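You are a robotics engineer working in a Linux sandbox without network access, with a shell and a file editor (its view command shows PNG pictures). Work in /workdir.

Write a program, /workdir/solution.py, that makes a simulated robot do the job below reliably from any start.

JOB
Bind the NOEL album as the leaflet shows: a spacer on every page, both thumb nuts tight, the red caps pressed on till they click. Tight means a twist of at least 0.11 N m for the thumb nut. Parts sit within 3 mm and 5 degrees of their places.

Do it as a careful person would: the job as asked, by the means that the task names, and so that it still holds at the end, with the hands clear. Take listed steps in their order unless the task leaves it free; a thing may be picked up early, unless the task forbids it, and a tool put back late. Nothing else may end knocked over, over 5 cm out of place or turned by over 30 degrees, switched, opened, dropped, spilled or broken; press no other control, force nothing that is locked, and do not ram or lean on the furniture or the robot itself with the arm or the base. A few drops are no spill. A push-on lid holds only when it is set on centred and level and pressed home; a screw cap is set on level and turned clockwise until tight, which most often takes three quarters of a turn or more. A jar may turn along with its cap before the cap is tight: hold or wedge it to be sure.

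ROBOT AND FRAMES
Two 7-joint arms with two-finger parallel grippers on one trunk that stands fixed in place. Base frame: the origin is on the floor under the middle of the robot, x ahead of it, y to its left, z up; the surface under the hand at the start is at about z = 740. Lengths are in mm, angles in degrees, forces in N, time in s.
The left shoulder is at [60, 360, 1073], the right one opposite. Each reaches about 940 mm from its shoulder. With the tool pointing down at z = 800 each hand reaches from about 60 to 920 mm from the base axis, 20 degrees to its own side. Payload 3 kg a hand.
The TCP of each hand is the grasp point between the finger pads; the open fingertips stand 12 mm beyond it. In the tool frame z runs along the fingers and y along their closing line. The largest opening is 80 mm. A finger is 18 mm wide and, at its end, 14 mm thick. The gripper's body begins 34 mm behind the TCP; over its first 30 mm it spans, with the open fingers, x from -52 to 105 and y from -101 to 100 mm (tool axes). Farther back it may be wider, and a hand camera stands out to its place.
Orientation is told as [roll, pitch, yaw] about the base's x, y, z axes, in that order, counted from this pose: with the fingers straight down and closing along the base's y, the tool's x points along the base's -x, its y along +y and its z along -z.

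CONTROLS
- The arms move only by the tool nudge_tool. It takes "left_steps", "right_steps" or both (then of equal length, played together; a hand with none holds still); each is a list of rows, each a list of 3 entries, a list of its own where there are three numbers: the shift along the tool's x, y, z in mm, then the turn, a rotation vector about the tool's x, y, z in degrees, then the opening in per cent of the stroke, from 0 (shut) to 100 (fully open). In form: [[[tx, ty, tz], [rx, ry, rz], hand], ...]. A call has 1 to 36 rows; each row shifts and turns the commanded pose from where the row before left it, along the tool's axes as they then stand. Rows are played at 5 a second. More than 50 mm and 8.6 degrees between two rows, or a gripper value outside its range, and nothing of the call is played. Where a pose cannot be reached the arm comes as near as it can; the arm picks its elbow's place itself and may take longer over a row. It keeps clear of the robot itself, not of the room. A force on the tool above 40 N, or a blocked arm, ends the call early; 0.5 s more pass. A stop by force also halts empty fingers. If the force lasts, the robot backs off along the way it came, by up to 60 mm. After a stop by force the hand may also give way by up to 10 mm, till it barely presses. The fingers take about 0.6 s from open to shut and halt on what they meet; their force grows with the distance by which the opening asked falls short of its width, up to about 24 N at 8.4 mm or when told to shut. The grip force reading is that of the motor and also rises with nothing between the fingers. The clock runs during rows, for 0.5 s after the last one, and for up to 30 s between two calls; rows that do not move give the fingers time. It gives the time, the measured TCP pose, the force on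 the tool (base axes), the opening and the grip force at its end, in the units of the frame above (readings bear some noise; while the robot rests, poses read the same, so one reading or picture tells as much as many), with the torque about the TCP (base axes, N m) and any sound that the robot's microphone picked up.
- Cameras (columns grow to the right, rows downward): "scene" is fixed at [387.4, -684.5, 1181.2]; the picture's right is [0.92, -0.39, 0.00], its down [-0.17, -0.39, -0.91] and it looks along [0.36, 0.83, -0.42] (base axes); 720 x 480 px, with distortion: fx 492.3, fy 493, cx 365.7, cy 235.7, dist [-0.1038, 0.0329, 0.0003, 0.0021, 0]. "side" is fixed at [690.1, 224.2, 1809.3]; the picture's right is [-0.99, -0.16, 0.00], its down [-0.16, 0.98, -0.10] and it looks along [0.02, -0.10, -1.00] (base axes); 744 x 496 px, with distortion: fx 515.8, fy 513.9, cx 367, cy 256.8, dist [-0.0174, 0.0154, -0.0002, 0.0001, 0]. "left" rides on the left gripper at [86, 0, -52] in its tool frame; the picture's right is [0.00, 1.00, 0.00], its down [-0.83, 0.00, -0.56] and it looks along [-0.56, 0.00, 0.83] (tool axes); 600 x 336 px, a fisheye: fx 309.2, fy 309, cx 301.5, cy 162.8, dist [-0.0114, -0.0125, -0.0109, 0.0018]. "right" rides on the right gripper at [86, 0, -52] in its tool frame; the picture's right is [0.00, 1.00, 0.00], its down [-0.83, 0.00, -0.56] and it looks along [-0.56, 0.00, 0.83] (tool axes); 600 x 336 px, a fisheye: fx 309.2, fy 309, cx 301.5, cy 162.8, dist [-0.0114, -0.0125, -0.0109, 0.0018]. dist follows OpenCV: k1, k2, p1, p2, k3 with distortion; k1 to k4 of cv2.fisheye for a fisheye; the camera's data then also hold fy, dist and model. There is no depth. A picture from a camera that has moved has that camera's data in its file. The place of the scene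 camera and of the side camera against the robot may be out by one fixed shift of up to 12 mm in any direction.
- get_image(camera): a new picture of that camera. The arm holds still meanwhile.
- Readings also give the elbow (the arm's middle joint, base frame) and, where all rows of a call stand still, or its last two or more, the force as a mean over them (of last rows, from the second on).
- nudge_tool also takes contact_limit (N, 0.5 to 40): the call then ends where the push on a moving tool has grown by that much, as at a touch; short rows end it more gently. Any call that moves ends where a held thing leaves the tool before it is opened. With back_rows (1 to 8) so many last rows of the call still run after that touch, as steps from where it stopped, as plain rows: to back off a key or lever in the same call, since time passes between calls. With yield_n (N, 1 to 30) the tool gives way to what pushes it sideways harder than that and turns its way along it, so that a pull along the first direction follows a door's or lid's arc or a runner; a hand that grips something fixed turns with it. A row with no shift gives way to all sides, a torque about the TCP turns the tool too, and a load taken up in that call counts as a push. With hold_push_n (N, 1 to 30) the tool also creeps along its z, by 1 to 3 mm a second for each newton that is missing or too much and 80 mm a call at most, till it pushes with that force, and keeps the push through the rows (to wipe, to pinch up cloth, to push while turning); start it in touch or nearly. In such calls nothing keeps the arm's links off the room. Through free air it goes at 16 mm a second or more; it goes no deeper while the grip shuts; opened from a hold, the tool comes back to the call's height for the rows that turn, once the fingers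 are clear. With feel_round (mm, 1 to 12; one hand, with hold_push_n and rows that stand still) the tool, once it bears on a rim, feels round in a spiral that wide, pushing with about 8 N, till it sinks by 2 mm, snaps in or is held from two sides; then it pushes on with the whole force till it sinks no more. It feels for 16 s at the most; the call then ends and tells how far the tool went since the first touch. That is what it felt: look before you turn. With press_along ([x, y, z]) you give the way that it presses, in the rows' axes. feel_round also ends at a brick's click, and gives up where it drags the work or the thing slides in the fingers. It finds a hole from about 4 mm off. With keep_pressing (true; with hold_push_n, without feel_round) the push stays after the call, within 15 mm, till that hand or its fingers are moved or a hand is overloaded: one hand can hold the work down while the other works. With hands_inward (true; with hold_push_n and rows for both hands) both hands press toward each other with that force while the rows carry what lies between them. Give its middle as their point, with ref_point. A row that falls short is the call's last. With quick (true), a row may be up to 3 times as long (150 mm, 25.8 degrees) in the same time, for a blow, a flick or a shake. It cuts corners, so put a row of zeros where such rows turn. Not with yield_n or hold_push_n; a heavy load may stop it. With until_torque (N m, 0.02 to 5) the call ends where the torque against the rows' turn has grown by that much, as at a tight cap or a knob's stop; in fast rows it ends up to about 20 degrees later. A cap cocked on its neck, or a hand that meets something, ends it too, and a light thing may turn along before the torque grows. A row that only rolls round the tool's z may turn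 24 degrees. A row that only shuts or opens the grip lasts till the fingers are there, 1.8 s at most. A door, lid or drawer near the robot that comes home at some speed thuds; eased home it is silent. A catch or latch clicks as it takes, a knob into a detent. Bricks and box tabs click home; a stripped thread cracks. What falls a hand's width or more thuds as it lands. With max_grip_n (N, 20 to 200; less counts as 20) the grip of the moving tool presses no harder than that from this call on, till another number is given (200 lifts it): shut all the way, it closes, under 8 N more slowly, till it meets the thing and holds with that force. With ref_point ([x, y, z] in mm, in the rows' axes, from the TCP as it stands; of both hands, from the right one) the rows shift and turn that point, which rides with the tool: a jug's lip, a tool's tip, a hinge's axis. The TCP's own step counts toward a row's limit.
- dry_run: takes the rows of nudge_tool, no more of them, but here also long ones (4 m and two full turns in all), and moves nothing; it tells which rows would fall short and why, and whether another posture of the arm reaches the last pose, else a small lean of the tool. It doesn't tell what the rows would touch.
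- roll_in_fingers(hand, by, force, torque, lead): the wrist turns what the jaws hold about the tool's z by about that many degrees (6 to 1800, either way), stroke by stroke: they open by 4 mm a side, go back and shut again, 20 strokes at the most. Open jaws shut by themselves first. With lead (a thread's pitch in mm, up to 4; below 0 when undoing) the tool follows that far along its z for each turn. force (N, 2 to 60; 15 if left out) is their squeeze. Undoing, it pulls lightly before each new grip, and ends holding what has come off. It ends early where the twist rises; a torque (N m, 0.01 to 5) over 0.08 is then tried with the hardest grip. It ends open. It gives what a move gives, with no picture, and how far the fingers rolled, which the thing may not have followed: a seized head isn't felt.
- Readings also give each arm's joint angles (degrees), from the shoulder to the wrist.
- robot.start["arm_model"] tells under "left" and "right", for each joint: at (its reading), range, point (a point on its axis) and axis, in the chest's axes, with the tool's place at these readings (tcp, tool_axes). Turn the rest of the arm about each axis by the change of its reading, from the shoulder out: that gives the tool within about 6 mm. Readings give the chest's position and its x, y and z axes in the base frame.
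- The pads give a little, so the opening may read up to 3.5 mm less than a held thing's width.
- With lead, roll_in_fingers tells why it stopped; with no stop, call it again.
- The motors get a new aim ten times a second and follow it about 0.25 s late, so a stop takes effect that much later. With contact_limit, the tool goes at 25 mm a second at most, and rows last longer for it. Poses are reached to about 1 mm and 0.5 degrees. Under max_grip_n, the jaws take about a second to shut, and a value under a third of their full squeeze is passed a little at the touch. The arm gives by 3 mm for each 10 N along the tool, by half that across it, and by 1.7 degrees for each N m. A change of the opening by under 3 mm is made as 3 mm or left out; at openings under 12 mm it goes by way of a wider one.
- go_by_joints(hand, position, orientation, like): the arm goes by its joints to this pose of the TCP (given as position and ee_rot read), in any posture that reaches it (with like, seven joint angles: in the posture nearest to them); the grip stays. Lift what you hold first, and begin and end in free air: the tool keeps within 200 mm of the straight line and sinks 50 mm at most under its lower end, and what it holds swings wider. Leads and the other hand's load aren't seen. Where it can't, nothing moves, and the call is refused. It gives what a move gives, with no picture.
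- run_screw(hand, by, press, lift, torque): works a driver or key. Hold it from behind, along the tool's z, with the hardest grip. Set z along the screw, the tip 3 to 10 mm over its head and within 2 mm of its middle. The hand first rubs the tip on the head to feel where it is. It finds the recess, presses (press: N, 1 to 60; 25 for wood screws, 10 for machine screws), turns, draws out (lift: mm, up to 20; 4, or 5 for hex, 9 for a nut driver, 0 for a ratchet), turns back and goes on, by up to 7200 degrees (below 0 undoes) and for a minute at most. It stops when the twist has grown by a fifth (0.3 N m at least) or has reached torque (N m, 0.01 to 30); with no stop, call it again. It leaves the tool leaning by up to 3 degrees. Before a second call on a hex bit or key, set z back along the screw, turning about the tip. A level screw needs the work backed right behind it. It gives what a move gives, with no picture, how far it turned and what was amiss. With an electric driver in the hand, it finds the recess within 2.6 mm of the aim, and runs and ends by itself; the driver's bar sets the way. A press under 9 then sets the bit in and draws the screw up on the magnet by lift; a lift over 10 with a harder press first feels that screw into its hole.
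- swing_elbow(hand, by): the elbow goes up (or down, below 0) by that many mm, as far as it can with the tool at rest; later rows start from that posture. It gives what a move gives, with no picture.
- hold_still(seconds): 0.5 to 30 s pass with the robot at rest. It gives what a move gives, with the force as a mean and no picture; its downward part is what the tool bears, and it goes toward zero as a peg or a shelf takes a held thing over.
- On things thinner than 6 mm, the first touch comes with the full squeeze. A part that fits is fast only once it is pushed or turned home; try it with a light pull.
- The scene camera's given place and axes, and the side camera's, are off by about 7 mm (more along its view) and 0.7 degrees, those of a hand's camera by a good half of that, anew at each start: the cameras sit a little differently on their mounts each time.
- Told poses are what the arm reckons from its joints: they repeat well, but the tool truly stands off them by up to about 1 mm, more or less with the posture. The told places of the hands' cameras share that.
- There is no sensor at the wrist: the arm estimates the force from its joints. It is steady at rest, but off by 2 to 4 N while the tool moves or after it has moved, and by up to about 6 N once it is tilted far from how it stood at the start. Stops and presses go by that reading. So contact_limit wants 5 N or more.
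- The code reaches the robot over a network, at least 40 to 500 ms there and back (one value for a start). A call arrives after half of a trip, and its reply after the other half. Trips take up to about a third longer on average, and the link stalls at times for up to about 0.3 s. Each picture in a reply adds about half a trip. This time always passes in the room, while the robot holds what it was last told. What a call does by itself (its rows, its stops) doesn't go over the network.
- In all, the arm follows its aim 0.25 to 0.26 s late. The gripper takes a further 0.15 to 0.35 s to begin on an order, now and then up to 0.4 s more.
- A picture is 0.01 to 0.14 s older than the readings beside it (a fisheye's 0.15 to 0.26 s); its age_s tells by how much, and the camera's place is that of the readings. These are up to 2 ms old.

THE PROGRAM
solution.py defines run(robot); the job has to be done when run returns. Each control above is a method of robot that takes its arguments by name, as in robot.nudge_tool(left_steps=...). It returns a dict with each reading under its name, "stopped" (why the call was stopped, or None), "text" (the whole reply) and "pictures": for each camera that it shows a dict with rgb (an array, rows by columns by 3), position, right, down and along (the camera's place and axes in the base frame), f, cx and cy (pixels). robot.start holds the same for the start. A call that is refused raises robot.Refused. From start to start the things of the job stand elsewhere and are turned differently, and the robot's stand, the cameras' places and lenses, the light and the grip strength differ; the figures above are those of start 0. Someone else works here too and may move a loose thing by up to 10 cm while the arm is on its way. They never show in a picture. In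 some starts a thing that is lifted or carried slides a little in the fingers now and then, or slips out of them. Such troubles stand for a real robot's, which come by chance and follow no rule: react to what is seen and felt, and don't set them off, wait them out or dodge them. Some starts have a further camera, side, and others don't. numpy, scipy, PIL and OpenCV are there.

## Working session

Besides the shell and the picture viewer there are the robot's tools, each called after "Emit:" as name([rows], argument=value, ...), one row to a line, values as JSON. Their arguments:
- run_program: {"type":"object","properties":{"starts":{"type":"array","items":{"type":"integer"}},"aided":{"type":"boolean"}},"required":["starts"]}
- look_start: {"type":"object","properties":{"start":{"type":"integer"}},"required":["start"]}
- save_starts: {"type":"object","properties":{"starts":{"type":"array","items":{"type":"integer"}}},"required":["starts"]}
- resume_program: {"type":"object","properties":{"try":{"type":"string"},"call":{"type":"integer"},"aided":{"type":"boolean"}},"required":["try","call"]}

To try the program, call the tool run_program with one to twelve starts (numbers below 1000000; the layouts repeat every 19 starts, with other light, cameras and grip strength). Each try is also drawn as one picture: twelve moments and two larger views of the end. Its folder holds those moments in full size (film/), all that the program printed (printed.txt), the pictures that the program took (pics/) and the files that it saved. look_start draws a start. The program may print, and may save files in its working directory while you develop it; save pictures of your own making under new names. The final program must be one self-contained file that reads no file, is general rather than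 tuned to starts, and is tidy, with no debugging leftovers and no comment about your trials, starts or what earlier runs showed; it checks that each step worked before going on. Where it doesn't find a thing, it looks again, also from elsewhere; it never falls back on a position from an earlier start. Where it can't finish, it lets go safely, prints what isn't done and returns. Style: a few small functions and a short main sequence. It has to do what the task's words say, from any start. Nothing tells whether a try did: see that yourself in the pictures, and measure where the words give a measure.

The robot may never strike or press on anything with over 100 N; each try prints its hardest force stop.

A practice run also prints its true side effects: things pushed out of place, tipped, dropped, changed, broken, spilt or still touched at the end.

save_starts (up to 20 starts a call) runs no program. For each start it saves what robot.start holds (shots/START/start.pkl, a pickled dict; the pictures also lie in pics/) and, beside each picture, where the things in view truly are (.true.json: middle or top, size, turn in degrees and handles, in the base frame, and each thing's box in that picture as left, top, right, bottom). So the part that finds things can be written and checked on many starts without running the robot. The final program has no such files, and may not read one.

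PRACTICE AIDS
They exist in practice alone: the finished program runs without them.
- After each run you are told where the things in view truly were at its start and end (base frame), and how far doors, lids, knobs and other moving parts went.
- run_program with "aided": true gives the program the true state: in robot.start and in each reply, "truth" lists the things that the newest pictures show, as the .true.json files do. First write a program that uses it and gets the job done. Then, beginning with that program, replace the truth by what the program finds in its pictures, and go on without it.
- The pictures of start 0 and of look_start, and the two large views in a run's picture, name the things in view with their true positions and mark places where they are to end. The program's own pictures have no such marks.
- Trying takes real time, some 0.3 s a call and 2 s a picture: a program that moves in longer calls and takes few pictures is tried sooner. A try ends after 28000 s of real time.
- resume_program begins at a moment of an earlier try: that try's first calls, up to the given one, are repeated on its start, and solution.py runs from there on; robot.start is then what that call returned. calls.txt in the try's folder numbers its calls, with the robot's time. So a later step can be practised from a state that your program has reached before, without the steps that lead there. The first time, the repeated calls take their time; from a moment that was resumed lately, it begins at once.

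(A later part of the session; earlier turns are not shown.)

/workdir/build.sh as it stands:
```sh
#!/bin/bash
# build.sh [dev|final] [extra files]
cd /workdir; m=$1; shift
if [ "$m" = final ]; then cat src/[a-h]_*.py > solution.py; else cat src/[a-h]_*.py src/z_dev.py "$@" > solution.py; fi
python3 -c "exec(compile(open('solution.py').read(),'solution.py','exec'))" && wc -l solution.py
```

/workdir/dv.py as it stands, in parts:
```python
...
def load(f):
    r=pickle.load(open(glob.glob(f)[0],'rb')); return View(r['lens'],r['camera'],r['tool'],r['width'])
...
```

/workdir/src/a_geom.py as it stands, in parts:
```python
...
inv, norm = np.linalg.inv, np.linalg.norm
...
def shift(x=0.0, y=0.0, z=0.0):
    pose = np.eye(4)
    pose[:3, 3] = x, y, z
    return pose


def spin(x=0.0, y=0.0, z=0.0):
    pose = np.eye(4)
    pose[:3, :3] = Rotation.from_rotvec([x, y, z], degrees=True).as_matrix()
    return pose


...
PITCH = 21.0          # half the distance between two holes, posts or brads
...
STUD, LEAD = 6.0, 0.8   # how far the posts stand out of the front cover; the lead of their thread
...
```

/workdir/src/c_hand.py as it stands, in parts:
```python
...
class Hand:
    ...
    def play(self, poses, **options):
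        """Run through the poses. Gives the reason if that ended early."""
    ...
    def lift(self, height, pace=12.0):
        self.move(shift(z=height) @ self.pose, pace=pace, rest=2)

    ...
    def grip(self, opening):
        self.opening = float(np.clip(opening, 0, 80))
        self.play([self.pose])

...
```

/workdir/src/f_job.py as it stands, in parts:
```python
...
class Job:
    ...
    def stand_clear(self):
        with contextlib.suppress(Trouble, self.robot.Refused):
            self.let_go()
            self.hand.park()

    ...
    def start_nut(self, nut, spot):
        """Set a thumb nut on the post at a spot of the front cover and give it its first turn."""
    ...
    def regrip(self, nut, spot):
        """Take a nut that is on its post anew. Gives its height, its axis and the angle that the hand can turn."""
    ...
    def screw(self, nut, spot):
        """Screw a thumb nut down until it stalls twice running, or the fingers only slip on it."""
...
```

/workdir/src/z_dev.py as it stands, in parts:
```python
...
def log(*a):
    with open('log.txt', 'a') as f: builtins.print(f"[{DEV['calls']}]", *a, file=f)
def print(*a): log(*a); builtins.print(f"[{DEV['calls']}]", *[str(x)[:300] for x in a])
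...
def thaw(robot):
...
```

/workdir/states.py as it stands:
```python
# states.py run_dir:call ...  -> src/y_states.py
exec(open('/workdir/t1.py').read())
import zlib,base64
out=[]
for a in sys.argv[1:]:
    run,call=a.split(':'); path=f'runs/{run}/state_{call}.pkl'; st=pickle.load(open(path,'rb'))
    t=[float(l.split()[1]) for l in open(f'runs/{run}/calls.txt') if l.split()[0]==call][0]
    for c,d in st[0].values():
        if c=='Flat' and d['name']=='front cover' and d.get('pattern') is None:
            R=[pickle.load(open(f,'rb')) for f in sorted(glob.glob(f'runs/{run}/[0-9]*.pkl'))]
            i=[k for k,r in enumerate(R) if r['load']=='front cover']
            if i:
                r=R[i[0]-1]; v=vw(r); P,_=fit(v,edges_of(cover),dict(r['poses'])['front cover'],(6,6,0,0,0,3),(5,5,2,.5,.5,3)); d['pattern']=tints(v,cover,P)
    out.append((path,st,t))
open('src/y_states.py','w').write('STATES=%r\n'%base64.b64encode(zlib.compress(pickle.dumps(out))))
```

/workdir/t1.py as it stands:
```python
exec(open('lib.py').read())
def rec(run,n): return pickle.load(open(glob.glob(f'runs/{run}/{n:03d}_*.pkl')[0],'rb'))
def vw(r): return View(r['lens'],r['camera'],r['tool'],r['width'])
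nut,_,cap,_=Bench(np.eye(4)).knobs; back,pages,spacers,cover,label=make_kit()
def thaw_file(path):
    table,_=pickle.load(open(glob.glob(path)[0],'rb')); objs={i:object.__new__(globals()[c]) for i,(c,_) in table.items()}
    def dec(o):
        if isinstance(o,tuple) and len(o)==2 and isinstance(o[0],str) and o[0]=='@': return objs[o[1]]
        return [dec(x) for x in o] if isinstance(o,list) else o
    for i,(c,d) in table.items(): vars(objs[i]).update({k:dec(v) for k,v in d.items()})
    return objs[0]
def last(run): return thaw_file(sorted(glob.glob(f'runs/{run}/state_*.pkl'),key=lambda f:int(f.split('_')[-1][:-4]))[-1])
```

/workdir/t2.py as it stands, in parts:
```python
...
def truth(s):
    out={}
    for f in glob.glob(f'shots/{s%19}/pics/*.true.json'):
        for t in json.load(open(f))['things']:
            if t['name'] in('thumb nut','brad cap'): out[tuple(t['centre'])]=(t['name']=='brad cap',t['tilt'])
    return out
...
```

Emit:
run_program(starts=[0,2,5,16,11,13], aided=true)

```text
start 0: the program ran to its end; ended at 1425 s after 711 calls; force stops 0; side effects: none; picture: runs/016_start0/film.png
truly, at the start (base frame, mm): album page middle [840.0, 420.0, 756.0], turned -90.0 degrees; spacer strip middle [680.0, 225.0, 755.0], turned -90.0 degrees; album page middle [840.0, -140.0, 756.0], turned -90.0 degrees; spacer strip middle [680.0, 165.0, 755.0], turned -90.0 degrees; album page middle [750.0, 405.0, 756.0], turned -90.0 degrees; spacer strip middle [680.0, 105.0, 755.0], turned -90.0 degrees; album page middle [750.0, -125.0, 756.0], turned -90.0 degrees; spacer strip middle [680.0, 45.0, 755.0], turned -90.0 degrees; plaid front cover middle [655.0, 385.0, 758.0], turned -90.0 degrees; label plate middle [655.0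, -70.0, 754.0], turned -90.0 degrees; thumb nut middle [692.0, -298.0, 748.0], turned 28.0 degrees; brad cap middle [575.0, -187.0, 744.0], turned 163.0 degrees; thumb nut middle [579.0, -289.0, 746.0], turned -10.0 degrees; brad cap middle [724.0, -5.0, 750.0], turned -113.0 degrees; project board middle [750.0, 135.0, 746.0], turned -90.0 degrees; album back cover middle [810.0, 135.0, 765.0], turned -90.0 degrees
truly, at the end (base frame, mm): album page middle [812.0, 137.0, 752.0], turned -90.0 degrees; spacer strip middle [812.0, 239.0, 753.0], turned -90.0 degrees; album page middle [811.0, 153.0, 759.0], turned -90.0 degrees; spacer strip middle [812.0, 240.0, 760.0], turned -91.0 degrees; album page middle [810.0, 170.0, 765.0], turned -91.0 degrees; spacer strip middle [811.0, 239.0, 766.0], turned -91.0 degrees; album page middle [810.0, 185.0, 771.0], turned -92.0 degrees; spacer strip middle [812.0, 239.0, 773.0], turned -92.0 degrees; plaid front cover middle [810.0, 202.0, 780.0], turned -93.0 degrees; label plate middle [809.0, 186.0, 779.0], turned -93.0 degrees; thumb nut middle [791.0, 240.0, 784.0], turned 169.0 degrees; brad cap middle [810.0, 207.0, 785.0], turned 107.0 degrees; thumb nut middle [833.0, 239.0, 784.0], turned 119.0 degrees; brad cap middle [808.0, 166.0, 785.0], turned -175.0 degrees; project board middle [753.0, 135.0, 746.0], turned -90.0 degrees; tea towel middle [922.0, -445.0, 761.0], its own corners [[1002.0, -554.0, 748.0], [925.0, -531.0, 748.0], [803.0, -364.0, 741.0], [987.0, -478.0, 773.0]], 20% lying open
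[183] Mishap: the spacer does not lie in its seat
[711] The album is bound.

start 2: the program ran to its end; ended at 1104 s after 632 calls; force stops 0; side effects: none; picture: runs/016_start2/film.png
truly, at the start (base frame, mm): album page middle [840.0, 420.0, 756.0], turned -90.0 degrees; spacer strip middle [680.0, 225.0, 755.0], turned -90.0 degrees; album page middle [840.0, -140.0, 756.0], turned -90.0 degrees; spacer strip middle [680.0, 165.0, 755.0], turned -90.0 degrees; album page middle [750.0, 405.0, 756.0], turned -90.0 degrees; spacer strip middle [680.0, 105.0, 755.0], turned -90.0 degrees; album page middle [750.0, -125.0, 756.0], turned -90.0 degrees; spacer strip middle [680.0, 45.0, 755.0], turned -90.0 degrees; plaid front cover middle [655.0, 385.0, 758.0], turned -90.0 degrees; label plate middle [655.0, -70.0, 754.0], turned -90.0 degrees; thumb nut middle [588.0, -264.0, 746.0], turned -70.0 degrees; brad cap middle [654.0, -179.0, 750.0], turned -54.0 degrees; thumb nut middle [595.0, -309.0, 746.0], turned -139.0 degrees; brad cap middle [712.0, -252.0, 750.0], turned 81.0 degrees; project board middle [750.0, 135.0, 746.0], turned -90.0 degrees; album back cover middle [810.0, 135.0, 765.0], turned -90.0 degrees
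truly, at the end (base frame, mm): album page middle [807.0, 137.0, 752.0], turned -90.0 degrees; spacer strip middle [806.0, 239.0, 753.0], turned -90.0 degrees; album page middle [807.0, 153.0, 759.0], turned -90.0 degrees; spacer strip middle [807.0, 239.0, 760.0], turned -90.0 degrees; album page middle [806.0, 169.0, 765.0], turned -90.0 degrees; spacer strip middle [807.0, 239.0, 766.0], turned -91.0 degrees; album page middle [806.0, 185.0, 771.0], turned -91.0 degrees; spacer strip middle [807.0, 239.0, 773.0], turned -91.0 degrees; plaid front cover middle [806.0, 201.0, 780.0], turned -91.0 degrees; label plate middle [806.0, 187.0, 779.0], turned -91.0 degrees; thumb nut middle [786.0, 239.0, 784.0], turned 38.0 degrees; brad cap middle [806.0, 165.0, 785.0], turned -104.0 degrees; thumb nut middle [828.0, 240.0, 784.0], turned -43.0 degrees; brad cap middle [807.0, 207.0, 785.0], turned 30.0 degrees; project board middle [748.0, 134.0, 746.0], turned -90.0 degrees; tea towel middle [922.0, -445.0, 761.0], its own corners [[1003.0, -554.0, 748.0], [925.0, -531.0, 748.0], [803.0, -363.0, 741.0], [987.0, -478.0, 773.0]], 20% lying open
[225] Mishap: the spacer does not lie in its seat
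[632] The album is bound.

start 5: the program ran to its end; ended at 5070 s after 1610 calls; force stops 0; side effects: none; picture: runs/016_start5/film.png
truly, at the start (base frame, mm): album page middle [840.0, 270.0, 756.0], turned -90.0 degrees; spacer strip middle [680.0, 75.0, 755.0], turned -90.0 degrees; album page middle [840.0, -290.0, 756.0], turned -90.0 degrees; spacer strip middle [680.0, 15.0, 755.0], turned -90.0 degrees; album page middle [750.0, 255.0, 756.0], turned -90.0 degrees; spacer strip middle [680.0, -45.0, 755.0], turned -90.0 degrees; album page middle [750.0, -275.0, 756.0], turned -90.0 degrees; spacer strip middle [680.0, -105.0, 755.0], turned -90.0 degrees; plaid front cover middle [655.0, 235.0, 758.0], turned -90.0 degrees; label plate middle [655.0, -220.0, 754.0], turned -90.0 degrees; thumb nut middle [575.0, -321.0, 746.0], turned -147.0 degrees; brad cap middle [737.0, -408.0, 750.0], turned 127.0 degrees; thumb nut middle [698.0, -383.0, 752.0], turned 36.0 degrees; brad cap middle [695.0, -202.0, 750.0], turned 145.0 degrees; project board middle [750.0, -15.0, 746.0], turned -90.0 degrees; album back cover middle [810.0, -15.0, 765.0], turned -90.0 degrees
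truly, at the end (base frame, mm): album page middle [813.0, -15.0, 752.0], turned -91.0 degrees; spacer strip middle [814.0, 87.0, 753.0], turned -91.0 degrees; album page middle [813.0, 1.0, 759.0], turned -91.0 degrees; spacer strip middle [814.0, 87.0, 760.0], turned -91.0 degrees; album page middle [813.0, 17.0, 765.0], turned -91.0 degrees; spacer strip middle [814.0, 87.0, 766.0], turned -91.0 degrees; album page middle [813.0, 33.0, 771.0], turned -91.0 degrees; spacer strip middle [814.0, 87.0, 773.0], turned -91.0 degrees; plaid front cover middle [813.0, 48.0, 780.0], turned -91.0 degrees; label plate middle [657.0, -220.0, 754.0], turned -90.0 degrees; thumb nut middle [632.0, 0.0, 752.0], turned -148.0 degrees; brad cap middle [737.0, -409.0, 750.0], turned 127.0 degrees; thumb nut middle [793.0, 87.0, 784.0], turned 151.0 degrees; brad cap middle [697.0, -202.0, 750.0], turned 144.0 degrees; tea towel middle [922.0, -595.0, 761.0], its own corners [[1002.0, -704.0, 748.0], [925.0, -681.0, 748.0], [803.0, -514.0, 741.0], [987.0, -628.0, 773.0]], 20% lying open
[557] Mishap: the thumb nut could not be fetched
[706] Mishap: the thumb nut could not be fetched
[856] Mishap: the thumb nut could not be fetched
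[1004] Mishap: the thumb nut could not be fetched
[1152] Mishap: the thumb nut could not be fetched
[1303] Mishap: the thumb nut could not be fetched
[1457] Mishap: the thumb nut could not be fetched
[1607] Mishap: the thumb nut could not be fetched
[1610] Not done: thumb nut, label, cap, cap

start 16: the program ran to its end; ended at 1942 s after 1247 calls; force stops 0; side effects: none; picture: runs/016_start16/film.png
truly, at the start (base frame, mm): album page middle [840.0, 320.0, 756.0], turned -90.0 degrees; spacer strip middle [680.0, 125.0, 755.0], turned -90.0 degrees; album page middle [840.0, -240.0, 756.0], turned -90.0 degrees; spacer strip middle [680.0, 65.0, 755.0], turned -90.0 degrees; album page middle [750.0, 305.0, 756.0], turned -90.0 degrees; spacer strip middle [680.0, 5.0, 755.0], turned -90.0 degrees; album page middle [750.0, -225.0, 756.0], turned -90.0 degrees; spacer strip middle [680.0, -55.0, 755.0], turned -90.0 degrees; plaid front cover middle [655.0, 285.0, 758.0], turned -90.0 degrees; label plate middle [655.0, -170.0, 754.0], turned -90.0 degrees; thumb nut middle [602.0, -378.0, 752.0], turned -31.0 degrees; brad cap middle [696.0, -152.0, 750.0], turned 20.0 degrees; thumb nut middle [730.0, -129.0, 752.0], turned -91.0 degrees; brad cap middle [740.0, -90.0, 750.0], turned -137.0 degrees; project board middle [750.0, 35.0, 746.0], turned -90.0 degrees; album back cover middle [810.0, 35.0, 765.0], turned -90.0 degrees
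truly, at the end (base frame, mm): album page middle [790.0, 39.0, 752.0], turned -87.0 degrees; spacer strip middle [784.0, 141.0, 753.0], turned -87.0 degrees; album page middle [788.0, 55.0, 759.0], turned -88.0 degrees; spacer strip middle [784.0, 141.0, 760.0], turned -88.0 degrees; album page middle [787.0, 71.0, 765.0], turned -88.0 degrees; spacer strip middle [784.0, 141.0, 766.0], turned -88.0 degrees; album page middle [786.0, 87.0, 771.0], turned -88.0 degrees; spacer strip middle [784.0, 141.0, 773.0], turned -88.0 degrees; plaid front cover middle [783.0, 103.0, 780.0], turned -91.0 degrees; label plate middle [782.0, 89.0, 779.0], turned -91.0 degrees; thumb nut middle [805.0, 142.0, 784.0], turned 170.0 degrees; brad cap middle [783.0, 109.0, 785.0], turned -179.0 degrees; thumb nut middle [763.0, 141.0, 784.0], turned 135.0 degrees; brad cap middle [783.0, 67.0, 785.0], turned 153.0 degrees; tea towel middle [922.0, -545.0, 761.0], its own corners [[1003.0, -654.0, 748.0], [925.0, -631.0, 748.0], [803.0, -463.0, 741.0], [987.0, -578.0, 773.0]], 20% lying open; project board middle [729.0, 35.0, 746.0], turned -88.0 degrees
[770] Mishap: the thumb nut does not get tight
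[1129] Mishap: the cap did not go onto its pin
[1148] Mishap: the cap slid in the fingers
[1168] Mishap: the cap slid in the fingers
[1247] The album is bound.

start 11: the program ran to its end; ended at 1410 s after 682 calls; force stops 0; side effects: none; picture: runs/016_start11/film.png
truly, at the start (base frame, mm): album page middle [840.0, 320.0, 756.0], turned -90.0 degrees; spacer strip middle [680.0, 125.0, 755.0], turned -90.0 degrees; album page middle [840.0, -240.0, 756.0], turned -90.0 degrees; spacer strip middle [680.0, 65.0, 755.0], turned -90.0 degrees; album page middle [750.0, 305.0, 756.0], turned -90.0 degrees; spacer strip middle [680.0, 5.0, 755.0], turned -90.0 degrees; album page middle [750.0, -225.0, 756.0], turned -90.0 degrees; spacer strip middle [680.0, -55.0, 755.0], turned -90.0 degrees; plaid front cover middle [655.0, 285.0, 758.0], turned -90.0 degrees; label plate middle [655.0, -170.0, 754.0], turned -90.0 degrees; thumb nut middle [578.0, -309.0, 746.0], turned 75.0 degrees; brad cap middle [744.0, -108.0, 750.0], turned 112.0 degrees; thumb nut middle [586.0, -380.0, 748.0], turned -75.0 degrees; brad cap middle [782.0, -333.0, 750.0], turned 77.0 degrees; project board middle [750.0, 35.0, 746.0], turned -90.0 degrees; album back cover middle [810.0, 35.0, 765.0], turned -90.0 degrees
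truly, at the end (base frame, mm): album page middle [805.0, 37.0, 752.0], turned -90.0 degrees; spacer strip middle [803.0, 139.0, 753.0], turned -90.0 degrees; album page middle [804.0, 53.0, 759.0], turned -90.0 degrees; spacer strip middle [804.0, 139.0, 760.0], turned -90.0 degrees; album page middle [803.0, 69.0, 765.0], turned -91.0 degrees; spacer strip middle [803.0, 139.0, 766.0], turned -90.0 degrees; album page middle [802.0, 85.0, 771.0], turned -91.0 degrees; spacer strip middle [804.0, 139.0, 773.0], turned -90.0 degrees; plaid front cover middle [802.0, 101.0, 780.0], turned -93.0 degrees; label plate middle [801.0, 87.0, 779.0], turned -92.0 degrees; thumb nut middle [783.0, 139.0, 784.0], turned -51.0 degrees; brad cap middle [800.0, 65.0, 785.0], turned 40.0 degrees; thumb nut middle [825.0, 139.0, 784.0], turned -131.0 degrees; brad cap middle [802.0, 107.0, 785.0], turned 3.0 degrees; tea towel middle [922.0, -545.0, 761.0], its own corners [[1003.0, -654.0, 748.0], [925.0, -631.0, 748.0], [803.0, -463.0, 741.0], [987.0, -578.0, 773.0]], 20% lying open
[162] Mishap: stopped in row 4 (left hand): the held thing left the tool; the commanded pose is now the measured one
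[682] The album is bound.

start 13: the program ran to its end; ended at 1149 s after 642 calls; force stops 0; side effects: none; picture: runs/016_start13/film.png
truly, at the start (base frame, mm): album page middle [840.0, 320.0, 756.0], turned -90.0 degrees; spacer strip middle [680.0, 125.0, 755.0], turned -90.0 degrees; album page middle [840.0, -240.0, 756.0], turned -90.0 degrees; spacer strip middle [680.0, 65.0, 755.0], turned -90.0 degrees; album page middle [750.0, 305.0, 756.0], turned -90.0 degrees; spacer strip middle [680.0, 5.0, 755.0], turned -90.0 degrees; album page middle [750.0, -225.0, 756.0], turned -90.0 degrees; spacer strip middle [680.0, -55.0, 755.0], turned -90.0 degrees; plaid front cover middle [655.0, 285.0, 758.0], turned -90.0 degrees; label plate middle [655.0, -170.0, 754.0], turned -90.0 degrees; thumb nut middle [610.0, -355.0, 752.0], turned 38.0 degrees; brad cap middle [676.0, -226.0, 750.0], turned -37.0 degrees; thumb nut middle [653.0, -381.0, 752.0], turned 40.0 degrees; brad cap middle [602.0, -293.0, 750.0], turned 101.0 degrees; project board middle [750.0, 35.0, 746.0], turned -90.0 degrees; album back cover middle [810.0, 35.0, 765.0], turned -90.0 degrees
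truly, at the end (base frame, mm): album page middle [796.0, 38.0, 752.0], turned -90.0 degrees; spacer strip middle [796.0, 140.0, 753.0], turned -90.0 degrees; album page middle [796.0, 54.0, 759.0], turned -90.0 degrees; spacer strip middle [796.0, 140.0, 760.0], turned -90.0 degrees; album page middle [796.0, 70.0, 765.0], turned -90.0 degrees; spacer strip middle [796.0, 140.0, 766.0], turned -90.0 degrees; album page middle [795.0, 86.0, 771.0], turned -90.0 degrees; spacer strip middle [796.0, 140.0, 773.0], turned -90.0 degrees; plaid front cover middle [794.0, 102.0, 780.0], turned -92.0 degrees; label plate middle [794.0, 88.0, 779.0], turned -91.0 degrees; thumb nut middle [775.0, 140.0, 784.0], turned 146.0 degrees; brad cap middle [795.0, 108.0, 785.0], turned -77.0 degrees; thumb nut middle [817.0, 140.0, 784.0], turned 152.0 degrees; brad cap middle [793.0, 66.0, 785.0], turned 30.0 degrees; tea towel middle [922.0, -545.0, 761.0], its own corners [[1003.0, -654.0, 748.0], [925.0, -631.0, 748.0], [803.0, -463.0, 741.0], [987.0, -578.0, 773.0]], 20% lying open
[642] The album is bound.
```

```bash
cd /workdir; sed -n '/screw thumb nut/,$p' runs/016_start5/log.txt | grep -v -E "trace|gauge \[|measure_held" | cut -c1-160 | head -70
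```

```text
[255] screw thumb nut left t=477.4 real=518
[258]   #77 knob thumb nut [ 698.53 -383.46  746.27    0.     -0.     -0.  ] was [ 698.13 -383.51  746.25]
[258] pick thumb nut right 
[263] put right 
[271]   #80 knob thumb nut [630.57  -1.49 746.28  -0.    -0.01  -0.  ] was [630.63  -0.35 746.  ]
[271] pick thumb nut left 
[281]   stop stopped in row 7 (left hand): the force on the tool changed by as much as was asked; the commanded pose now li
[281]   set_on [-0.04  0.23  4.83]
[284]   screw 270 0.25 stall None F [ 1.4 -2.   2.3]
[288]   gauge 4.79
[292]   stop stopped in row 20 (left hand): the torque grew by the amount asked; the commanded pose is now the measured one
[295]   screw 270 0.25 stall 144 F [-3.5  1.9  2.8]
[298]   gauge 4.49
[303]   screw 270 0.25 stall None F [-0.8 -1.6  0.9]
[307]   gauge 3.79
[315]   screw 270 0.25 stall None F [0.6 1.7 0.1]
[319]   gauge 3.07
[324]   stop stopped in row 3 (left hand): the torque grew by the amount asked; the commanded pose is now the measured one
[327]   screw 270 0.25 stall 14 F [ 0.9 -1.3  0.7]
[330]   gauge 2.86
[335]   screw 270 0.25 stall None F [ 0.8 -1.2 -0.4]
[339]   gauge 2.34
[346]   screw 270 0.25 stall None F [ 0.1 -0.4  0.6]
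[350]   gauge 1.71
[355]   stop stopped in row 10 (left hand): the torque grew by the amount asked; the commanded pose is now the measured one
[358]   screw 270 0.25 stall 62 F [-3.2 -0.8  2.6]
[361]   gauge 1.62
[366]   screw 270 0.25 stall None F [ 1.  -1.7  1.9]
[370]   gauge 0.93
[377]   stop stopped in row 19 (left hand): the torque grew by the amount asked; the commanded pose is now the measured one
[380]   screw 270 0.25 stall 133 F [-0.4  1.5  2.3]
[383]   gauge 0.75
[390]   stop stopped in row 4 (left hand): the torque grew by the amount asked; the commanded pose is now the measured one
[393]   screw 270 0.17 stall 21 F [ 0.5 -1.7  2.4]
[396]   gauge 0.74
[403]   stop stopped in row 3 (left hand): the torque grew by the amount asked; the commanded pose is now the measured one
[406]   screw 270 0.17 stall 10 F [ 0.3 -1.5  0.4]
[410]   #95 follow_board [ 0.9   2.56 -0.36  0.01 -0.03 -0.36] 0.95
[410]   follow_board [753.19 -16.26 746.     0.     0.   -90.37]
[410] screw thumb nut left t=822.6 real=1178
[413]   #96 knob thumb nut [ 574.96 -321.02  740.16    0.     -0.     -0.  ] was [ 574.95 -321.46  740.1 ]
[413] pick thumb nut right 
[418] put right 
[425]   #99 knob thumb nut [633.03   0.01 746.31  -0.    -0.    -0.  ] was [633.29  -0.49 746.  ]
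[425] pick thumb nut right 
[430] put right 
[437]   #102 knob thumb nut [633.    -0.26 746.16  -0.    -0.    -0.  ] was [633.29  -0.49 746.  ]
[437] pick thumb nut right 
[442] put right 
[449]   #105 knob thumb nut [633.34  -0.47 746.32  -0.    -0.    -0.  ] was [633.29  -0.49 746.  ]
[449] pick thumb nut right 
[454] put right 
[461]   #108 knob thumb nut [634.17  -0.09 746.21  -0.    -0.    -0.  ] was [633.29  -0.49 746.  ]
[461] pick thumb nut right 
[466] put right 
[473]   #111 knob thumb nut [633.09  -2.65 746.18  -0.    -0.    -0.  ] was [633.29  -0.49 746.  ]
[473] pick thumb nut right 
[479] put right 
[486]   #114 knob thumb nut [633.47  -0.5  746.23   0.    -0.    -0.  ] was [633.29  -0.49 746.  ]
[486] pick thumb nut right 
[492] put right 
[499]   #117 knob thumb nut [633.03  -0.93 746.29  -0.    -0.    -0.  ] was [633.29  -0.49 746.  ]
[499] pick thumb nut right 
[504] put right 
[511]   #120 knob thumb nut [633.43  -0.49 746.21  -0.    -0.    -0.  ] was [633.29  -0.49 746.  ]
[511] pick thumb nut right 
[516] put right 
[523]   #123 knob thumb nut [633.55  -0.04 746.3   -0.    -0.    -0.  ] was [633.29  -0.49 746.  ]
[523] pick thumb nut right 
[528] put right 
```

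```bash
cd /workdir && sed -n '/screw thumb nut/,$p' runs/016_start16/log.txt | grep -E "screw|  gauge -?[0-9]|Mishap|set_on|push|follow_board \[7|press|tap" | grep -v stop | cut -c1-110 | awk '{printf "%s%s", $0, (/gauge/ ? " " : "\n")}' | head -120
```

```text
[237] screw thumb nut left t=374.2 real=439
[269]   set_on [-0.09  0.13  4.03]
[272]   screw 270 0.25 stall None F [ 1.9 -1.1  1.4]
[276]   gauge 4.25 [284]   screw 270 0.25 stall None F [ 0.1  0.8 -1.3]
[288]   gauge 3.32 [296]   screw 270 0.25 stall None F [ 1.8  0.6 -2. ]
[300]   gauge 2.91 [307]   screw 270 0.25 stall 58 F [4.1 0.6 1. ]
[310]   gauge 2.7 [315]   screw 270 0.25 stall None F [ 0.9 -1.1  0.6]
[319]   gauge 2.04 [329]   screw 270 0.25 stall 228 F [ 1.  -0.9 -0.8]
[333]   gauge 1.46 [341]   screw 270 0.25 stall None F [ 1.3 -2.7 -0.1]
[345]   gauge 0.8 [353]   screw 270 0.25 stall None F [-1.5 -0.8  0.2]
[357]   gauge -0.2 [364]   screw 270 0.17 stall 67 F [0.5 2.3 0.9]
[367]   gauge -0.19 [373]   screw 270 0.17 stall 16 F [0.1 0.1 1.9]
[376]   gauge -0.27 [386]   screw 270 0.17 stall 2 F [ 2.1  1.  -0.5]
[391]   follow_board [748.87  36.88 746.     0.     0.   -89.55]
[391] screw thumb nut left t=670.6 real=1121
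[419]   set_on [0.3  0.36 5.61]
[424]   screw 270 0.25 stall 24 F [2.1 0.3 1.6]
[427]   gauge 5.19 [435]   screw 270 0.25 stall None F [1.2 1.  0.4]
[439]   gauge 4.62 [443]   screw 270 0.25 stall None F [ 1.5 -0.4 -0.3]
[447]   gauge 4.11 [454]   screw 270 0.25 stall None F [ 2.1 -1.1  1. ]
[458]   gauge 3.25 [464]   screw 270 0.25 stall None F [ 7.5  0.4 -0.6]
[468]   gauge 3.21 [474]   screw 270 0.25 stall 234 F [ 0.9 -1.5  0.6]
[478]   gauge 2.65 [486]   screw 270 0.25 stall None F [ 0.5  0.1 -0.3]
[490]   gauge 1.62 [500]   screw 270 0.25 stall 241 F [ 0.8 -1.   3.1]
[504]   gauge 1.08 [512]   screw 270 0.25 stall 68 F [ 2.6 -1.4  0.4]
[515]   gauge 0.88 [523]   screw 270 0.25 stall 104 F [ 2.6 -0.6  1.7]
[526]   gauge 1.02 [533]   screw 270 0.25 stall 5 F [ 0.7 -0.2  0.9]
[536]   gauge 0.86 [546]   screw 270 0.25 stall 6 F [2.  0.4 0.6]
[549]   gauge 0.82 [557]   screw 270 0.25 stall 7 F [-0.3  0.2  2.9]
[560]   gauge 0.83 [568]   screw 270 0.25 stall 7 F [ 0.3 -1.   2.9]
[571]   gauge 0.76 [580]   screw 270 0.17 stall 3 F [3.2 1.2 0.5]
[583]   gauge 0.95 [590]   screw 270 0.25 stall 12 F [ 2.6 -0.7  2.5]
[593]   gauge 0.94 [603]   screw 270 0.25 stall 19 F [3.3 1.9 1.2]
[606]   gauge 1.07 [616]   screw 270 0.25 stall 7 F [ 1.1 -0.5  0.3]
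[619]   gauge 0.86 [626]   screw 270 0.25 stall 5 F [-1.4  1.2  1.6]
[629]   gauge 0.75 [639]   screw 270 0.17 stall 3 F [ 0.4 -0.9  1.3]
[642]   gauge 0.9 [652]   screw 270 0.25 stall 13 F [ 2.1 -0.1  1.2]
[655]   gauge 0.85 [662]   screw 270 0.25 stall 7 F [0.7 1.3 2.1]
[665]   gauge 0.84 [675]   screw 270 0.25 stall 5 F [0.3 0.  0.5]
[678]   gauge 0.92 [685]   screw 270 0.25 stall 9 F [ 3.6 -0.6 -0.7]
[688]   gauge 1.02 [698]   screw 270 0.25 stall 18 F [ 2.3  0.  -0.2]
[701]   gauge 0.98 [708]   screw 270 0.25 stall 31 F [3.5 0.  1.6]
[711]   gauge 0.83 [718]   screw 270 0.25 stall 24 F [-1.3  0.2  0.2]
[721]   gauge 0.95 [730]   screw 270 0.25 stall 111 F [0.1 1.3 2.5]
[733]   gauge 0.82 [743]   screw 270 0.25 stall 10 F [2.6 1.  1.2]
[746]   gauge 0.95 [756]   screw 270 0.25 stall 18 F [2.1 1.2 0.2]
[759]   gauge 1.0 [769]   screw 270 0.25 stall 12 F [ 3.  -1.8  1. ]
[770] Mishap: the thumb nut does not get tight
[774]   follow_board [736.28  35.51 746.     0.     0.   -88.39]
[774] screw thumb nut left t=1262.9 real=2843
[776]   gauge -1.4 [778]   gauge 0.85 [786]   screw 270 0.25 stall 22 F [-0.3 -1.3 -0.9]
[789]   gauge 0.88 [799]   screw 270 0.25 stall 14 F [1.5 1.6 1. ]
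[802]   gauge 0.92 [812]   screw 270 0.25 stall 23 F [2.8 0.1 0.8]
[815]   gauge 0.9 [825]   screw 270 0.25 stall 14 F [3.1 0.4 1.1]
[828]   gauge 0.89 [838]   screw 270 0.25 stall 15 F [1.4 1.  0.1]
[841]   gauge 0.84 [851]   screw 270 0.25 stall 15 F [0.7 1.  0.8]
[854]   gauge 0.82 [861]   screw 270 0.25 stall 19 F [ 2.  -0.9  1.8]
[864]   gauge 0.93 [871]   screw 270 0.25 stall 58 F [-0.7 -0.3  0.4]
[874]   gauge 1.03 [881]   screw 270 0.25 stall 17 F [-1.   2.3  2.2]
[884]   gauge 0.78 [894]   screw 270 0.17 stall 7 F [1.4 1.2 1.2]
[897]   gauge 1.0 [907]   screw 270 0.25 stall 64 F [ 2.8 -1.7  3. ]
[910]   gauge 0.87 [920]   screw 270 0.25 stall 26 F [ 2.2 -0.8 -0.1]
[923]   gauge 0.85 [933]   screw 270 0.25 stall 212 F [1.  0.2 1.4]
[937]   gauge 0.91 [945]   screw 270 0.25 stall 67 F [1.  0.8 1.5]
[948]   gauge 0.89 [956]   screw 270 0.25 stall 14 F [ 2.2 -1.1  1.7]
[959]   gauge 0.87 [969]   screw 270 0.25 stall 30 F [-0.3 -1.7  2.1]
[972]   gauge 0.83 [982]   screw 270 0.25 stall 60 F [2.5 0.9 1.1]
[985]   gauge 0.93 [995]   screw 270 0.25 stall 25 F [1.4 0.1 1.4]
[998]   gauge 0.76 [1005]   screw 270 0.17 stall 20 F [ 1.2 -1.5  2.1]
[1008]   gauge 0.86 [1015]   screw 270 0.25 stall 25 F [ 1.2 -0.6  0. ]
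[1018]   gauge 0.74 [1028]   screw 270 0.17 stall 13 F [ 1.7 -1.2  2.3]
[1031]   gauge 0.94 [1038]   screw 270 0.25 stall 26 F [-0.7  1.2  1.4]
[1041]   gauge 0.79 [1048]   screw 270 0.17 stall 30 F [2.8 1.3 1.3]
[1051]   gauge 0.84 [1061]   screw 270 0.25 stall 25 F [4.1 0.4 1.1]
[1064]   gauge 0.8 [1071]   screw 270 0.17 stall 21 F [ 0.8 -0.3  1.6]
[1074]   gauge 0.75 [1081]   screw 270 0.17 stall 2 F [2.  0.6 0.3]
[1086]   follow_board [730.28  35.15 746.     0.     0.   -87.95]
[1101] press cap left t=1712.8 real=3982
[1118]   set_on [-0.28 -0.26  4.92]
[1129]   push [782.74 111.11 798.99] F [1.1 1.1 0.8] clicks 0
[1129] Mishap: the cap did not go onto its pin
[1137]   follow_board [730.27  35.23 746.     0.     0.   -87.92]
[1137] press cap left t=1768.0 real=4076
[1148] Mishap: the cap slid in the fingers
[1156]   follow_board [730.49  35.03 746.     0.     0.   -87.91]
[1156] press cap left t=1804.2 real=4118
[1168] Mishap: the cap slid in the fingers
[1176]   follow_board [730.31  35.27 746.     0.     0.   -87.95]
[1176] press cap left t=1841.8 real=4155
[1188]   set_on [-0.28  0.01  4.83]
[1202]   push [783.19 109.74 793.06] F [ 0.9 -0.6  2.8] clicks 0
[1205]   gauge -0.1 [1205] tap cap left 
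[1214]   push [783.79 109.04 801.46] F [2.3 0.8 3.9] clicks 1
[1217]   gauge 0.61 [1217] press cap left t=1898.6 real=4309
[1233]   set_on [0.44 1.02 1.43]
[1241]   push [783.41  67.85 794.62] F [ 4.9 -0.9  5.4] clicks 2
[1244]   gauge 0.45 
```

```bash
cd /workdir && cat > t9.py <<'E'
import pickle,sys,numpy as np
T=pickle.load(open(f'runs/{sys.argv[1]}/truth.pkl','rb'))
a,b=int(sys.argv[2]),int(sys.argv[3])
if len(sys.argv)>4: print([t for c,n,tr in T if c>a for t in tr if t['name']=='thumb nut'][0]); print([t for c,n,tr in T if c>a for t in tr if t['name']=='plaid front cover'][0])
last=None
for c,n,tr in T:
    if a<=c<=b and n=='get_image':
        g=lambda name,f=lambda t:True:[t for t in tr if t['name']==name and f(t)]
        nuts=sorted(g('thumb nut',lambda t:t['centre'][2]>775),key=lambda t:t['centre'][0])
        s=lambda t:'%s %s'%(t['centre'],t.get('yaw',t.get('turn')))
        print(c,'nuts',*[s(t) for t in nuts],'| cover',*[s(t) for t in g('plaid front cover')],'| L',*[s(t) for t in g('album page',lambda t:t['centre'][2]<754)],'| board',*[str(t.get('centre',t.get('top'))) for t in g('project board')])
E
python3 t9.py 016_start16 260 660 x | sed 's/\.0//g' | cut -c1-400
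```

```text
{'name': 'thumb nut', 'centre': [602, -378, 752], 'size': [17, 17, 12], 'yaw': -31, 'tilt': 0, 'foot_top_z': [746, 758]}
{'name': 'plaid front cover', 'centre': [809, 101, 780], 'size': [100, 60, 10], 'yaw': -89, 'tilt': 0, 'foot_top_z': [775, 785]}
262 nuts [791, 160, 803] -9 | cover [809, 101, 780] -89 | L [810, 36, 752] -90 | board [750, 35, 746]
268 nuts [788, 138, 792] -8 | cover [809, 101, 780] -89 | L [810, 36, 752] -90 | board [750, 35, 746]
276 nuts [788, 139, 788] 82 | cover [809, 102, 780] -89 | L [810, 37, 752] -90 | board [750, 35, 746]
288 nuts [788, 138, 787] 171 | cover [809, 101, 780] -89 | L [810, 37, 752] -90 | board [750, 35, 746]
300 nuts [787, 138, 787] -99 | cover [808, 101, 780] -89 | L [809, 37, 752] -90 | board [749, 35, 746]
310 nuts [787, 138, 786] 173 | cover [808, 101, 780] -90 | L [809, 37, 752] -90 | board [749, 35, 746]
319 nuts [787, 139, 786] -97 | cover [808, 101, 780] -90 | L [809, 37, 752] -90 | board [749, 35, 746]
333 nuts [786, 140, 785] 6 | cover [807, 102, 780] -90 | L [808, 38, 752] -90 | board [749, 35, 746]
345 nuts [786, 140, 785] 96 | cover [806, 103, 780] -90 | L [808, 39, 752] -90 | board [748, 35, 746]
357 nuts [785, 139, 784] -173 | cover [806, 102, 780] -90 | L [807, 38, 752] -90 | board [748, 36, 746]
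367 nuts [786, 139, 784] 134 | cover [805, 101, 780] -92 | L [808, 38, 752] -90 | board [747, 36, 746]
376 nuts [785, 139, 784] 132 | cover [804, 101, 780] -92 | L [807, 38, 752] -90 | board [747, 36, 746]
391 nuts [785, 141, 784] 133 | cover [805, 103, 781] -91 | L | board [747, 36, 746]
394 nuts [785, 141, 784] 133 | cover [805, 103, 781] -91 | L | board [747, 36, 746]
398 nuts [785, 141, 784] 133 | cover [805, 103, 781] -91 | L | board [747, 36, 746]
401 nuts [785, 141, 784] 133 | cover [805, 103, 781] -91 | L | board [747, 36, 746]
407 nuts [785, 141, 784] 133 | cover [805, 103, 781] -91 | L | board [747, 36, 746]
411 nuts [785, 141, 784] 133 | cover [805, 103, 781] -91 | L | board [747, 36, 746]
414 nuts [785, 141, 784] 133 [828, 161, 801] 56 | cover [805, 103, 781] -91 | L | board [747, 36, 746]
418 nuts [785, 141, 784] 133 [827, 142, 792] 57 | cover [805, 103, 781] -91 | L | board [747, 36, 746]
427 nuts [785, 140, 784] 133 [827, 142, 788] 3 | cover [805, 103, 781] -91 | L | board [747, 36, 746]
439 nuts [784, 140, 784] 134 [826, 141, 788] 95 | cover [804, 103, 781] -91 | L | board [746, 36, 746]
447 nuts [784, 140, 784] 135 [826, 142, 787] -173 | cover [804, 103, 781] -90 | L | board [746, 36, 746]
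458 nuts [783, 139, 784] 136 [825, 142, 787] -82 | cover [804, 102, 781] -89 | L | board [746, 36, 746]
468 nuts [783, 139, 784] 136 [824, 142, 787] 8 | cover [804, 102, 781] -88 | L | board [746, 36, 746]
478 nuts [782, 139, 784] 136 [824, 141, 786] 104 | cover [804, 102, 781] -88 | L | board [745, 36, 746]
490 nuts [780, 140, 784] 136 [822, 143, 785] -165 | cover [802, 103, 781] -89 | L | board [743, 36, 746]
504 nuts [780, 140, 784] 136 [821, 143, 785] -68 | cover [801, 103, 781] -88 | L | board [743, 36, 746]
515 nuts [780, 142, 784] 134 [822, 143, 784] -156 | cover [800, 105, 781] -91 | L | board [742, 37, 746]
526 nuts [779, 142, 784] 133 [821, 143, 784] -161 | cover [798, 104, 780] -92 | L [802, 41, 752] -89 | board [742, 37, 746]
536 nuts [778, 142, 784] 133 [820, 143, 784] -161 | cover [798, 105, 780] -92 | L [801, 41, 752] -89 | board [742, 37, 746]
549 nuts [778, 142, 784] 133 [820, 143, 784] -161 | cover [797, 105, 780] -92 | L [801, 41, 752] -89 | board [741, 37, 746]
560 nuts [778, 142, 784] 133 [820, 143, 784] -162 | cover [797, 104, 780] -92 | L [802, 41, 752] -88 | board [741, 37, 746]
571 nuts [777, 142, 784] 133 [819, 143, 784] -162 | cover [796, 104, 780] -92 | L [802, 40, 752] -88 | board [740, 37, 746]
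583 nuts [776, 142, 784] 133 [818, 143, 784] -162 | cover [796, 104, 780] -92 | L [802, 40, 752] -87 | board [740, 37, 746]
593 nuts [777, 142, 784] 133 [819, 142, 784] -162 | cover [796, 104, 780] -92 | L [802, 40, 752] -87 | board [740, 37, 746]
606 nuts [776, 141, 784] 133 [818, 142, 784] -163 | cover [795, 103, 780] -92 | L [802, 40, 752] -87 | board [740, 37, 746]
619 nuts [777, 140, 784] 133 [819, 141, 784] -163 | cover [796, 103, 780] -92 | L [803, 39, 752] -87 | board [740, 37, 746]
629 nuts [776, 140, 784] 133 [818, 141, 784] -163 | cover [795, 103, 780] -92 | L [802, 39, 752] -87 | board [740, 37, 746]
642 nuts [775, 141, 784] 133 [817, 141, 784] -163 | cover [795, 103, 780] -92 | L [801, 39, 752] -88 | board [738, 37, 746]
655 nuts [774, 141, 784] 133 [816, 141, 784] -163 | cover [794, 103, 780] -92 | L [800, 39, 752] -87 | board [738, 37, 746]
```

```bash
cd /workdir && grep -E "^\[[0-9]+\] screw|  gauge -?[0-9]|  screw" runs/016_start13/log.txt | cut -c1-60 | awk '{printf "%s%s", $0, (/gauge/ ? " " : "\n")}' | head -40; ls runs/016_start13 | grep state | tr '\n' ' '
cat > src/x4.py <<'E'
def tr(job):
    r=job.robot.get_image(camera='left'); T=r['truth']
    g=lambda name,f=lambda t:True:[t for t in T if t['name']==name and f(t)]
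    return 'nuts',*[(t['centre'],t['yaw']) for t in sorted(g('thumb nut',lambda t:t['centre'][2]>775),key=lambda t:t['centre'][0])],'cover',*[(t['centre'],t['yaw']) for t in g('plaid front cover')],'pages',[t['yaw'] for t in sorted(g('album page'),key=lambda t:t['centre'][2])]
def experiment(robot):
    job=thaw(robot); b=job.bench; hand=job.binder
    for nut,y in zip(b.nuts,(-PITCH,PITCH)):
        spot=(0,y,0); job.start_nut(nut,spot)
        while True:
            height,axis,angle=job.regrip(nut,spot)
            if height<1.0+0.6*(y>0): break
            hand.screw(axis,angle,0.25); hand.grip(27)
        done=False
        while not done:
            log('M grip',hand.reply['left_moment'],*tr(job)); high=0
            for k in range(int(angle//10)):
                hand.play([axis@shift(z=-LEAD*a/360)@spin(z=-a)@inv(axis)@hand.pose for a in (5,10,10,10)])
                m=hand.reply['left_moment']; log('M',10*k+10,m,hand.force,*(tr(job) if k%3==0 or m[2]>0.06 else ()))
                high+=m[2]>0.15
                if high>3: done=True; break
            hand.grip(27); hand.play([hand.pose]*2); log('M open',hand.reply['left_moment'],*tr(job))
            if not done: height,axis,angle=job.regrip(nut,spot)
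        hand.lift(30)
        for k in range(3): robot.hold_still(seconds=20); log('M wait',*tr(job))
    job.stand_clear()
E
```

```text
[267] screw thumb nut left t=412.7 real=489
[296]   screw 270 0.25 stall None F [ 2.8 -1.1  2.1]
[300]   gauge 4.44 [305]   screw 270 0.25 stall None F [3.8 3.6 2.4]
[309]   gauge 3.87 [317]   screw 270 0.25 stall None F [2.3 0.4 2.6]
[321]   gauge 2.22 [326]   screw 270 0.25 stall None F [0.2 1.3 0.3]
[330]   gauge 1.68 [334]   screw 270 0.25 stall None F [3.4 0.3 1.2]
[338]   gauge 1.08 [343]   screw 270 0.25 stall None F [ 3.1 -1.1  0.7]
[347]   gauge 0.56 [352]   screw 270 0.17 stall None F [-2.3 -1.   1.2]
[356]   gauge 0.11 [365]   screw 270 0.17 stall 206 F [3.  0.3 3.6]
[368]   gauge -0.19 [375]   screw 270 0.17 stall 1 F [2.8 0.2 2.8]
[378]   gauge -0.19 [388]   screw 270 0.17 stall 3 F [ 3.3 -0.4  3.9]
[393] screw thumb nut left t=693.1 real=1207
[422]   screw 270 0.25 stall None F [ 1.7 -1.9  2.3]
[426]   gauge 4.32 [431]   screw 270 0.25 stall None F [2.9 3.9 1.2]
[435]   gauge 3.81 [440]   screw 270 0.25 stall None F [4.1 1.3 2.5]
[444]   gauge 3.32 [452]   screw 270 0.25 stall None F [2.9 1.5 1.3]
[456]   gauge 2.62 [464]   screw 270 0.25 stall None F [3.  2.2 2.3]
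[468]   gauge 2.07 [473]   screw 270 0.25 stall None F [ 4.9 -1.   2.9]
[477]   gauge 1.58 [485]   screw 270 0.25 stall None F [ 1.9  0.3 -0.8]
[489]   gauge 0.88 [496]   screw 270 0.25 stall 259 F [ 2.  -0.3  1.6]
[500]   gauge 0.4 [507]   screw 270 0.17 stall 6 F [ 0.5 -0.3  0.6]
[510]   gauge 0.43 [518]   screw 270 0.17 stall 4 F [ 0.5 -1.1  1.1]
[592]   gauge 1.72 [603]   gauge 0.8 [639]   gauge 0.57 state_0.pkl state_132.pkl state_154.pkl state_182.pkl state_202.pkl state_235.pkl state_251.pkl state_267.pkl state_393.pkl state_47.pkl state_523.pkl state_549.pkl state_603.pkl state_64.pkl state_642.pkl state_83.pkl 
```

```bash
cd /workdir && python3 states.py 016_start13:267 && ./build.sh dev src/y_states.py src/x4.py
```

```text
1787 solution.py
```

Emit:
resume_program(try="016_start13", call=267, aided=true)

```text
start 13: the program ran to its end; ended at 1207 s after 436 calls; force stops 0; side effects: none; picture: runs/017_start13/film.png
truly, at the start (base frame, mm): album page middle [840.0, 320.0, 756.0], turned -90.0 degrees; spacer strip middle [680.0, 125.0, 755.0], turned -90.0 degrees; album page middle [840.0, -240.0, 756.0], turned -90.0 degrees; spacer strip middle [680.0, 65.0, 755.0], turned -90.0 degrees; album page middle [750.0, 305.0, 756.0], turned -90.0 degrees; spacer strip middle [680.0, 5.0, 755.0], turned -90.0 degrees; album page middle [750.0, -225.0, 756.0], turned -90.0 degrees; spacer strip middle [680.0, -55.0, 755.0], turned -90.0 degrees; plaid front cover middle [655.0, 285.0, 758.0], turned -90.0 degrees; label plate middle [655.0, -170.0, 754.0], turned -90.0 degrees; thumb nut middle [610.0, -355.0, 752.0], turned 38.0 degrees; brad cap middle [676.0, -226.0, 750.0], turned -37.0 degrees; thumb nut middle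 [653.0, -381.0, 752.0], turned 40.0 degrees; brad cap middle [602.0, -293.0, 750.0], turned 101.0 degrees; project board middle [750.0, 35.0, 746.0], turned -90.0 degrees; album back cover middle [810.0, 35.0, 765.0], turned -90.0 degrees
truly, at the end (base frame, mm): album page middle [803.0, 34.0, 752.0], turned -91.0 degrees; spacer strip middle [805.0, 136.0, 753.0], turned -91.0 degrees; album page middle [804.0, 50.0, 759.0], turned -91.0 degrees; spacer strip middle [805.0, 136.0, 760.0], turned -91.0 degrees; album page middle [803.0, 66.0, 765.0], turned -91.0 degrees; spacer strip middle [804.0, 136.0, 766.0], turned -91.0 degrees; album page middle [803.0, 82.0, 771.0], turned -91.0 degrees; spacer strip middle [804.0, 136.0, 773.0], turned -91.0 degrees; plaid front cover middle [803.0, 98.0, 780.0], turned -91.0 degrees; label plate middle [651.0, -173.0, 754.0], turned -90.0 degrees; thumb nut middle [783.0, 137.0, 784.0], turned 143.0 degrees; brad cap middle [672.0, -229.0, 750.0], turned -37.0 degrees; thumb nut middle [825.0, 137.0, 784.0], turned 149.0 degrees; brad cap middle [598.0, -296.0, 750.0], turned 101.0 degrees; tea towel middle [922.0, -545.0, 761.0], its own corners [[1003.0, -654.0, 748.0], [925.0, -631.0, 748.0], [803.0, -463.0, 741.0], [987.0, -578.0, 773.0]], 20% lying open
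```

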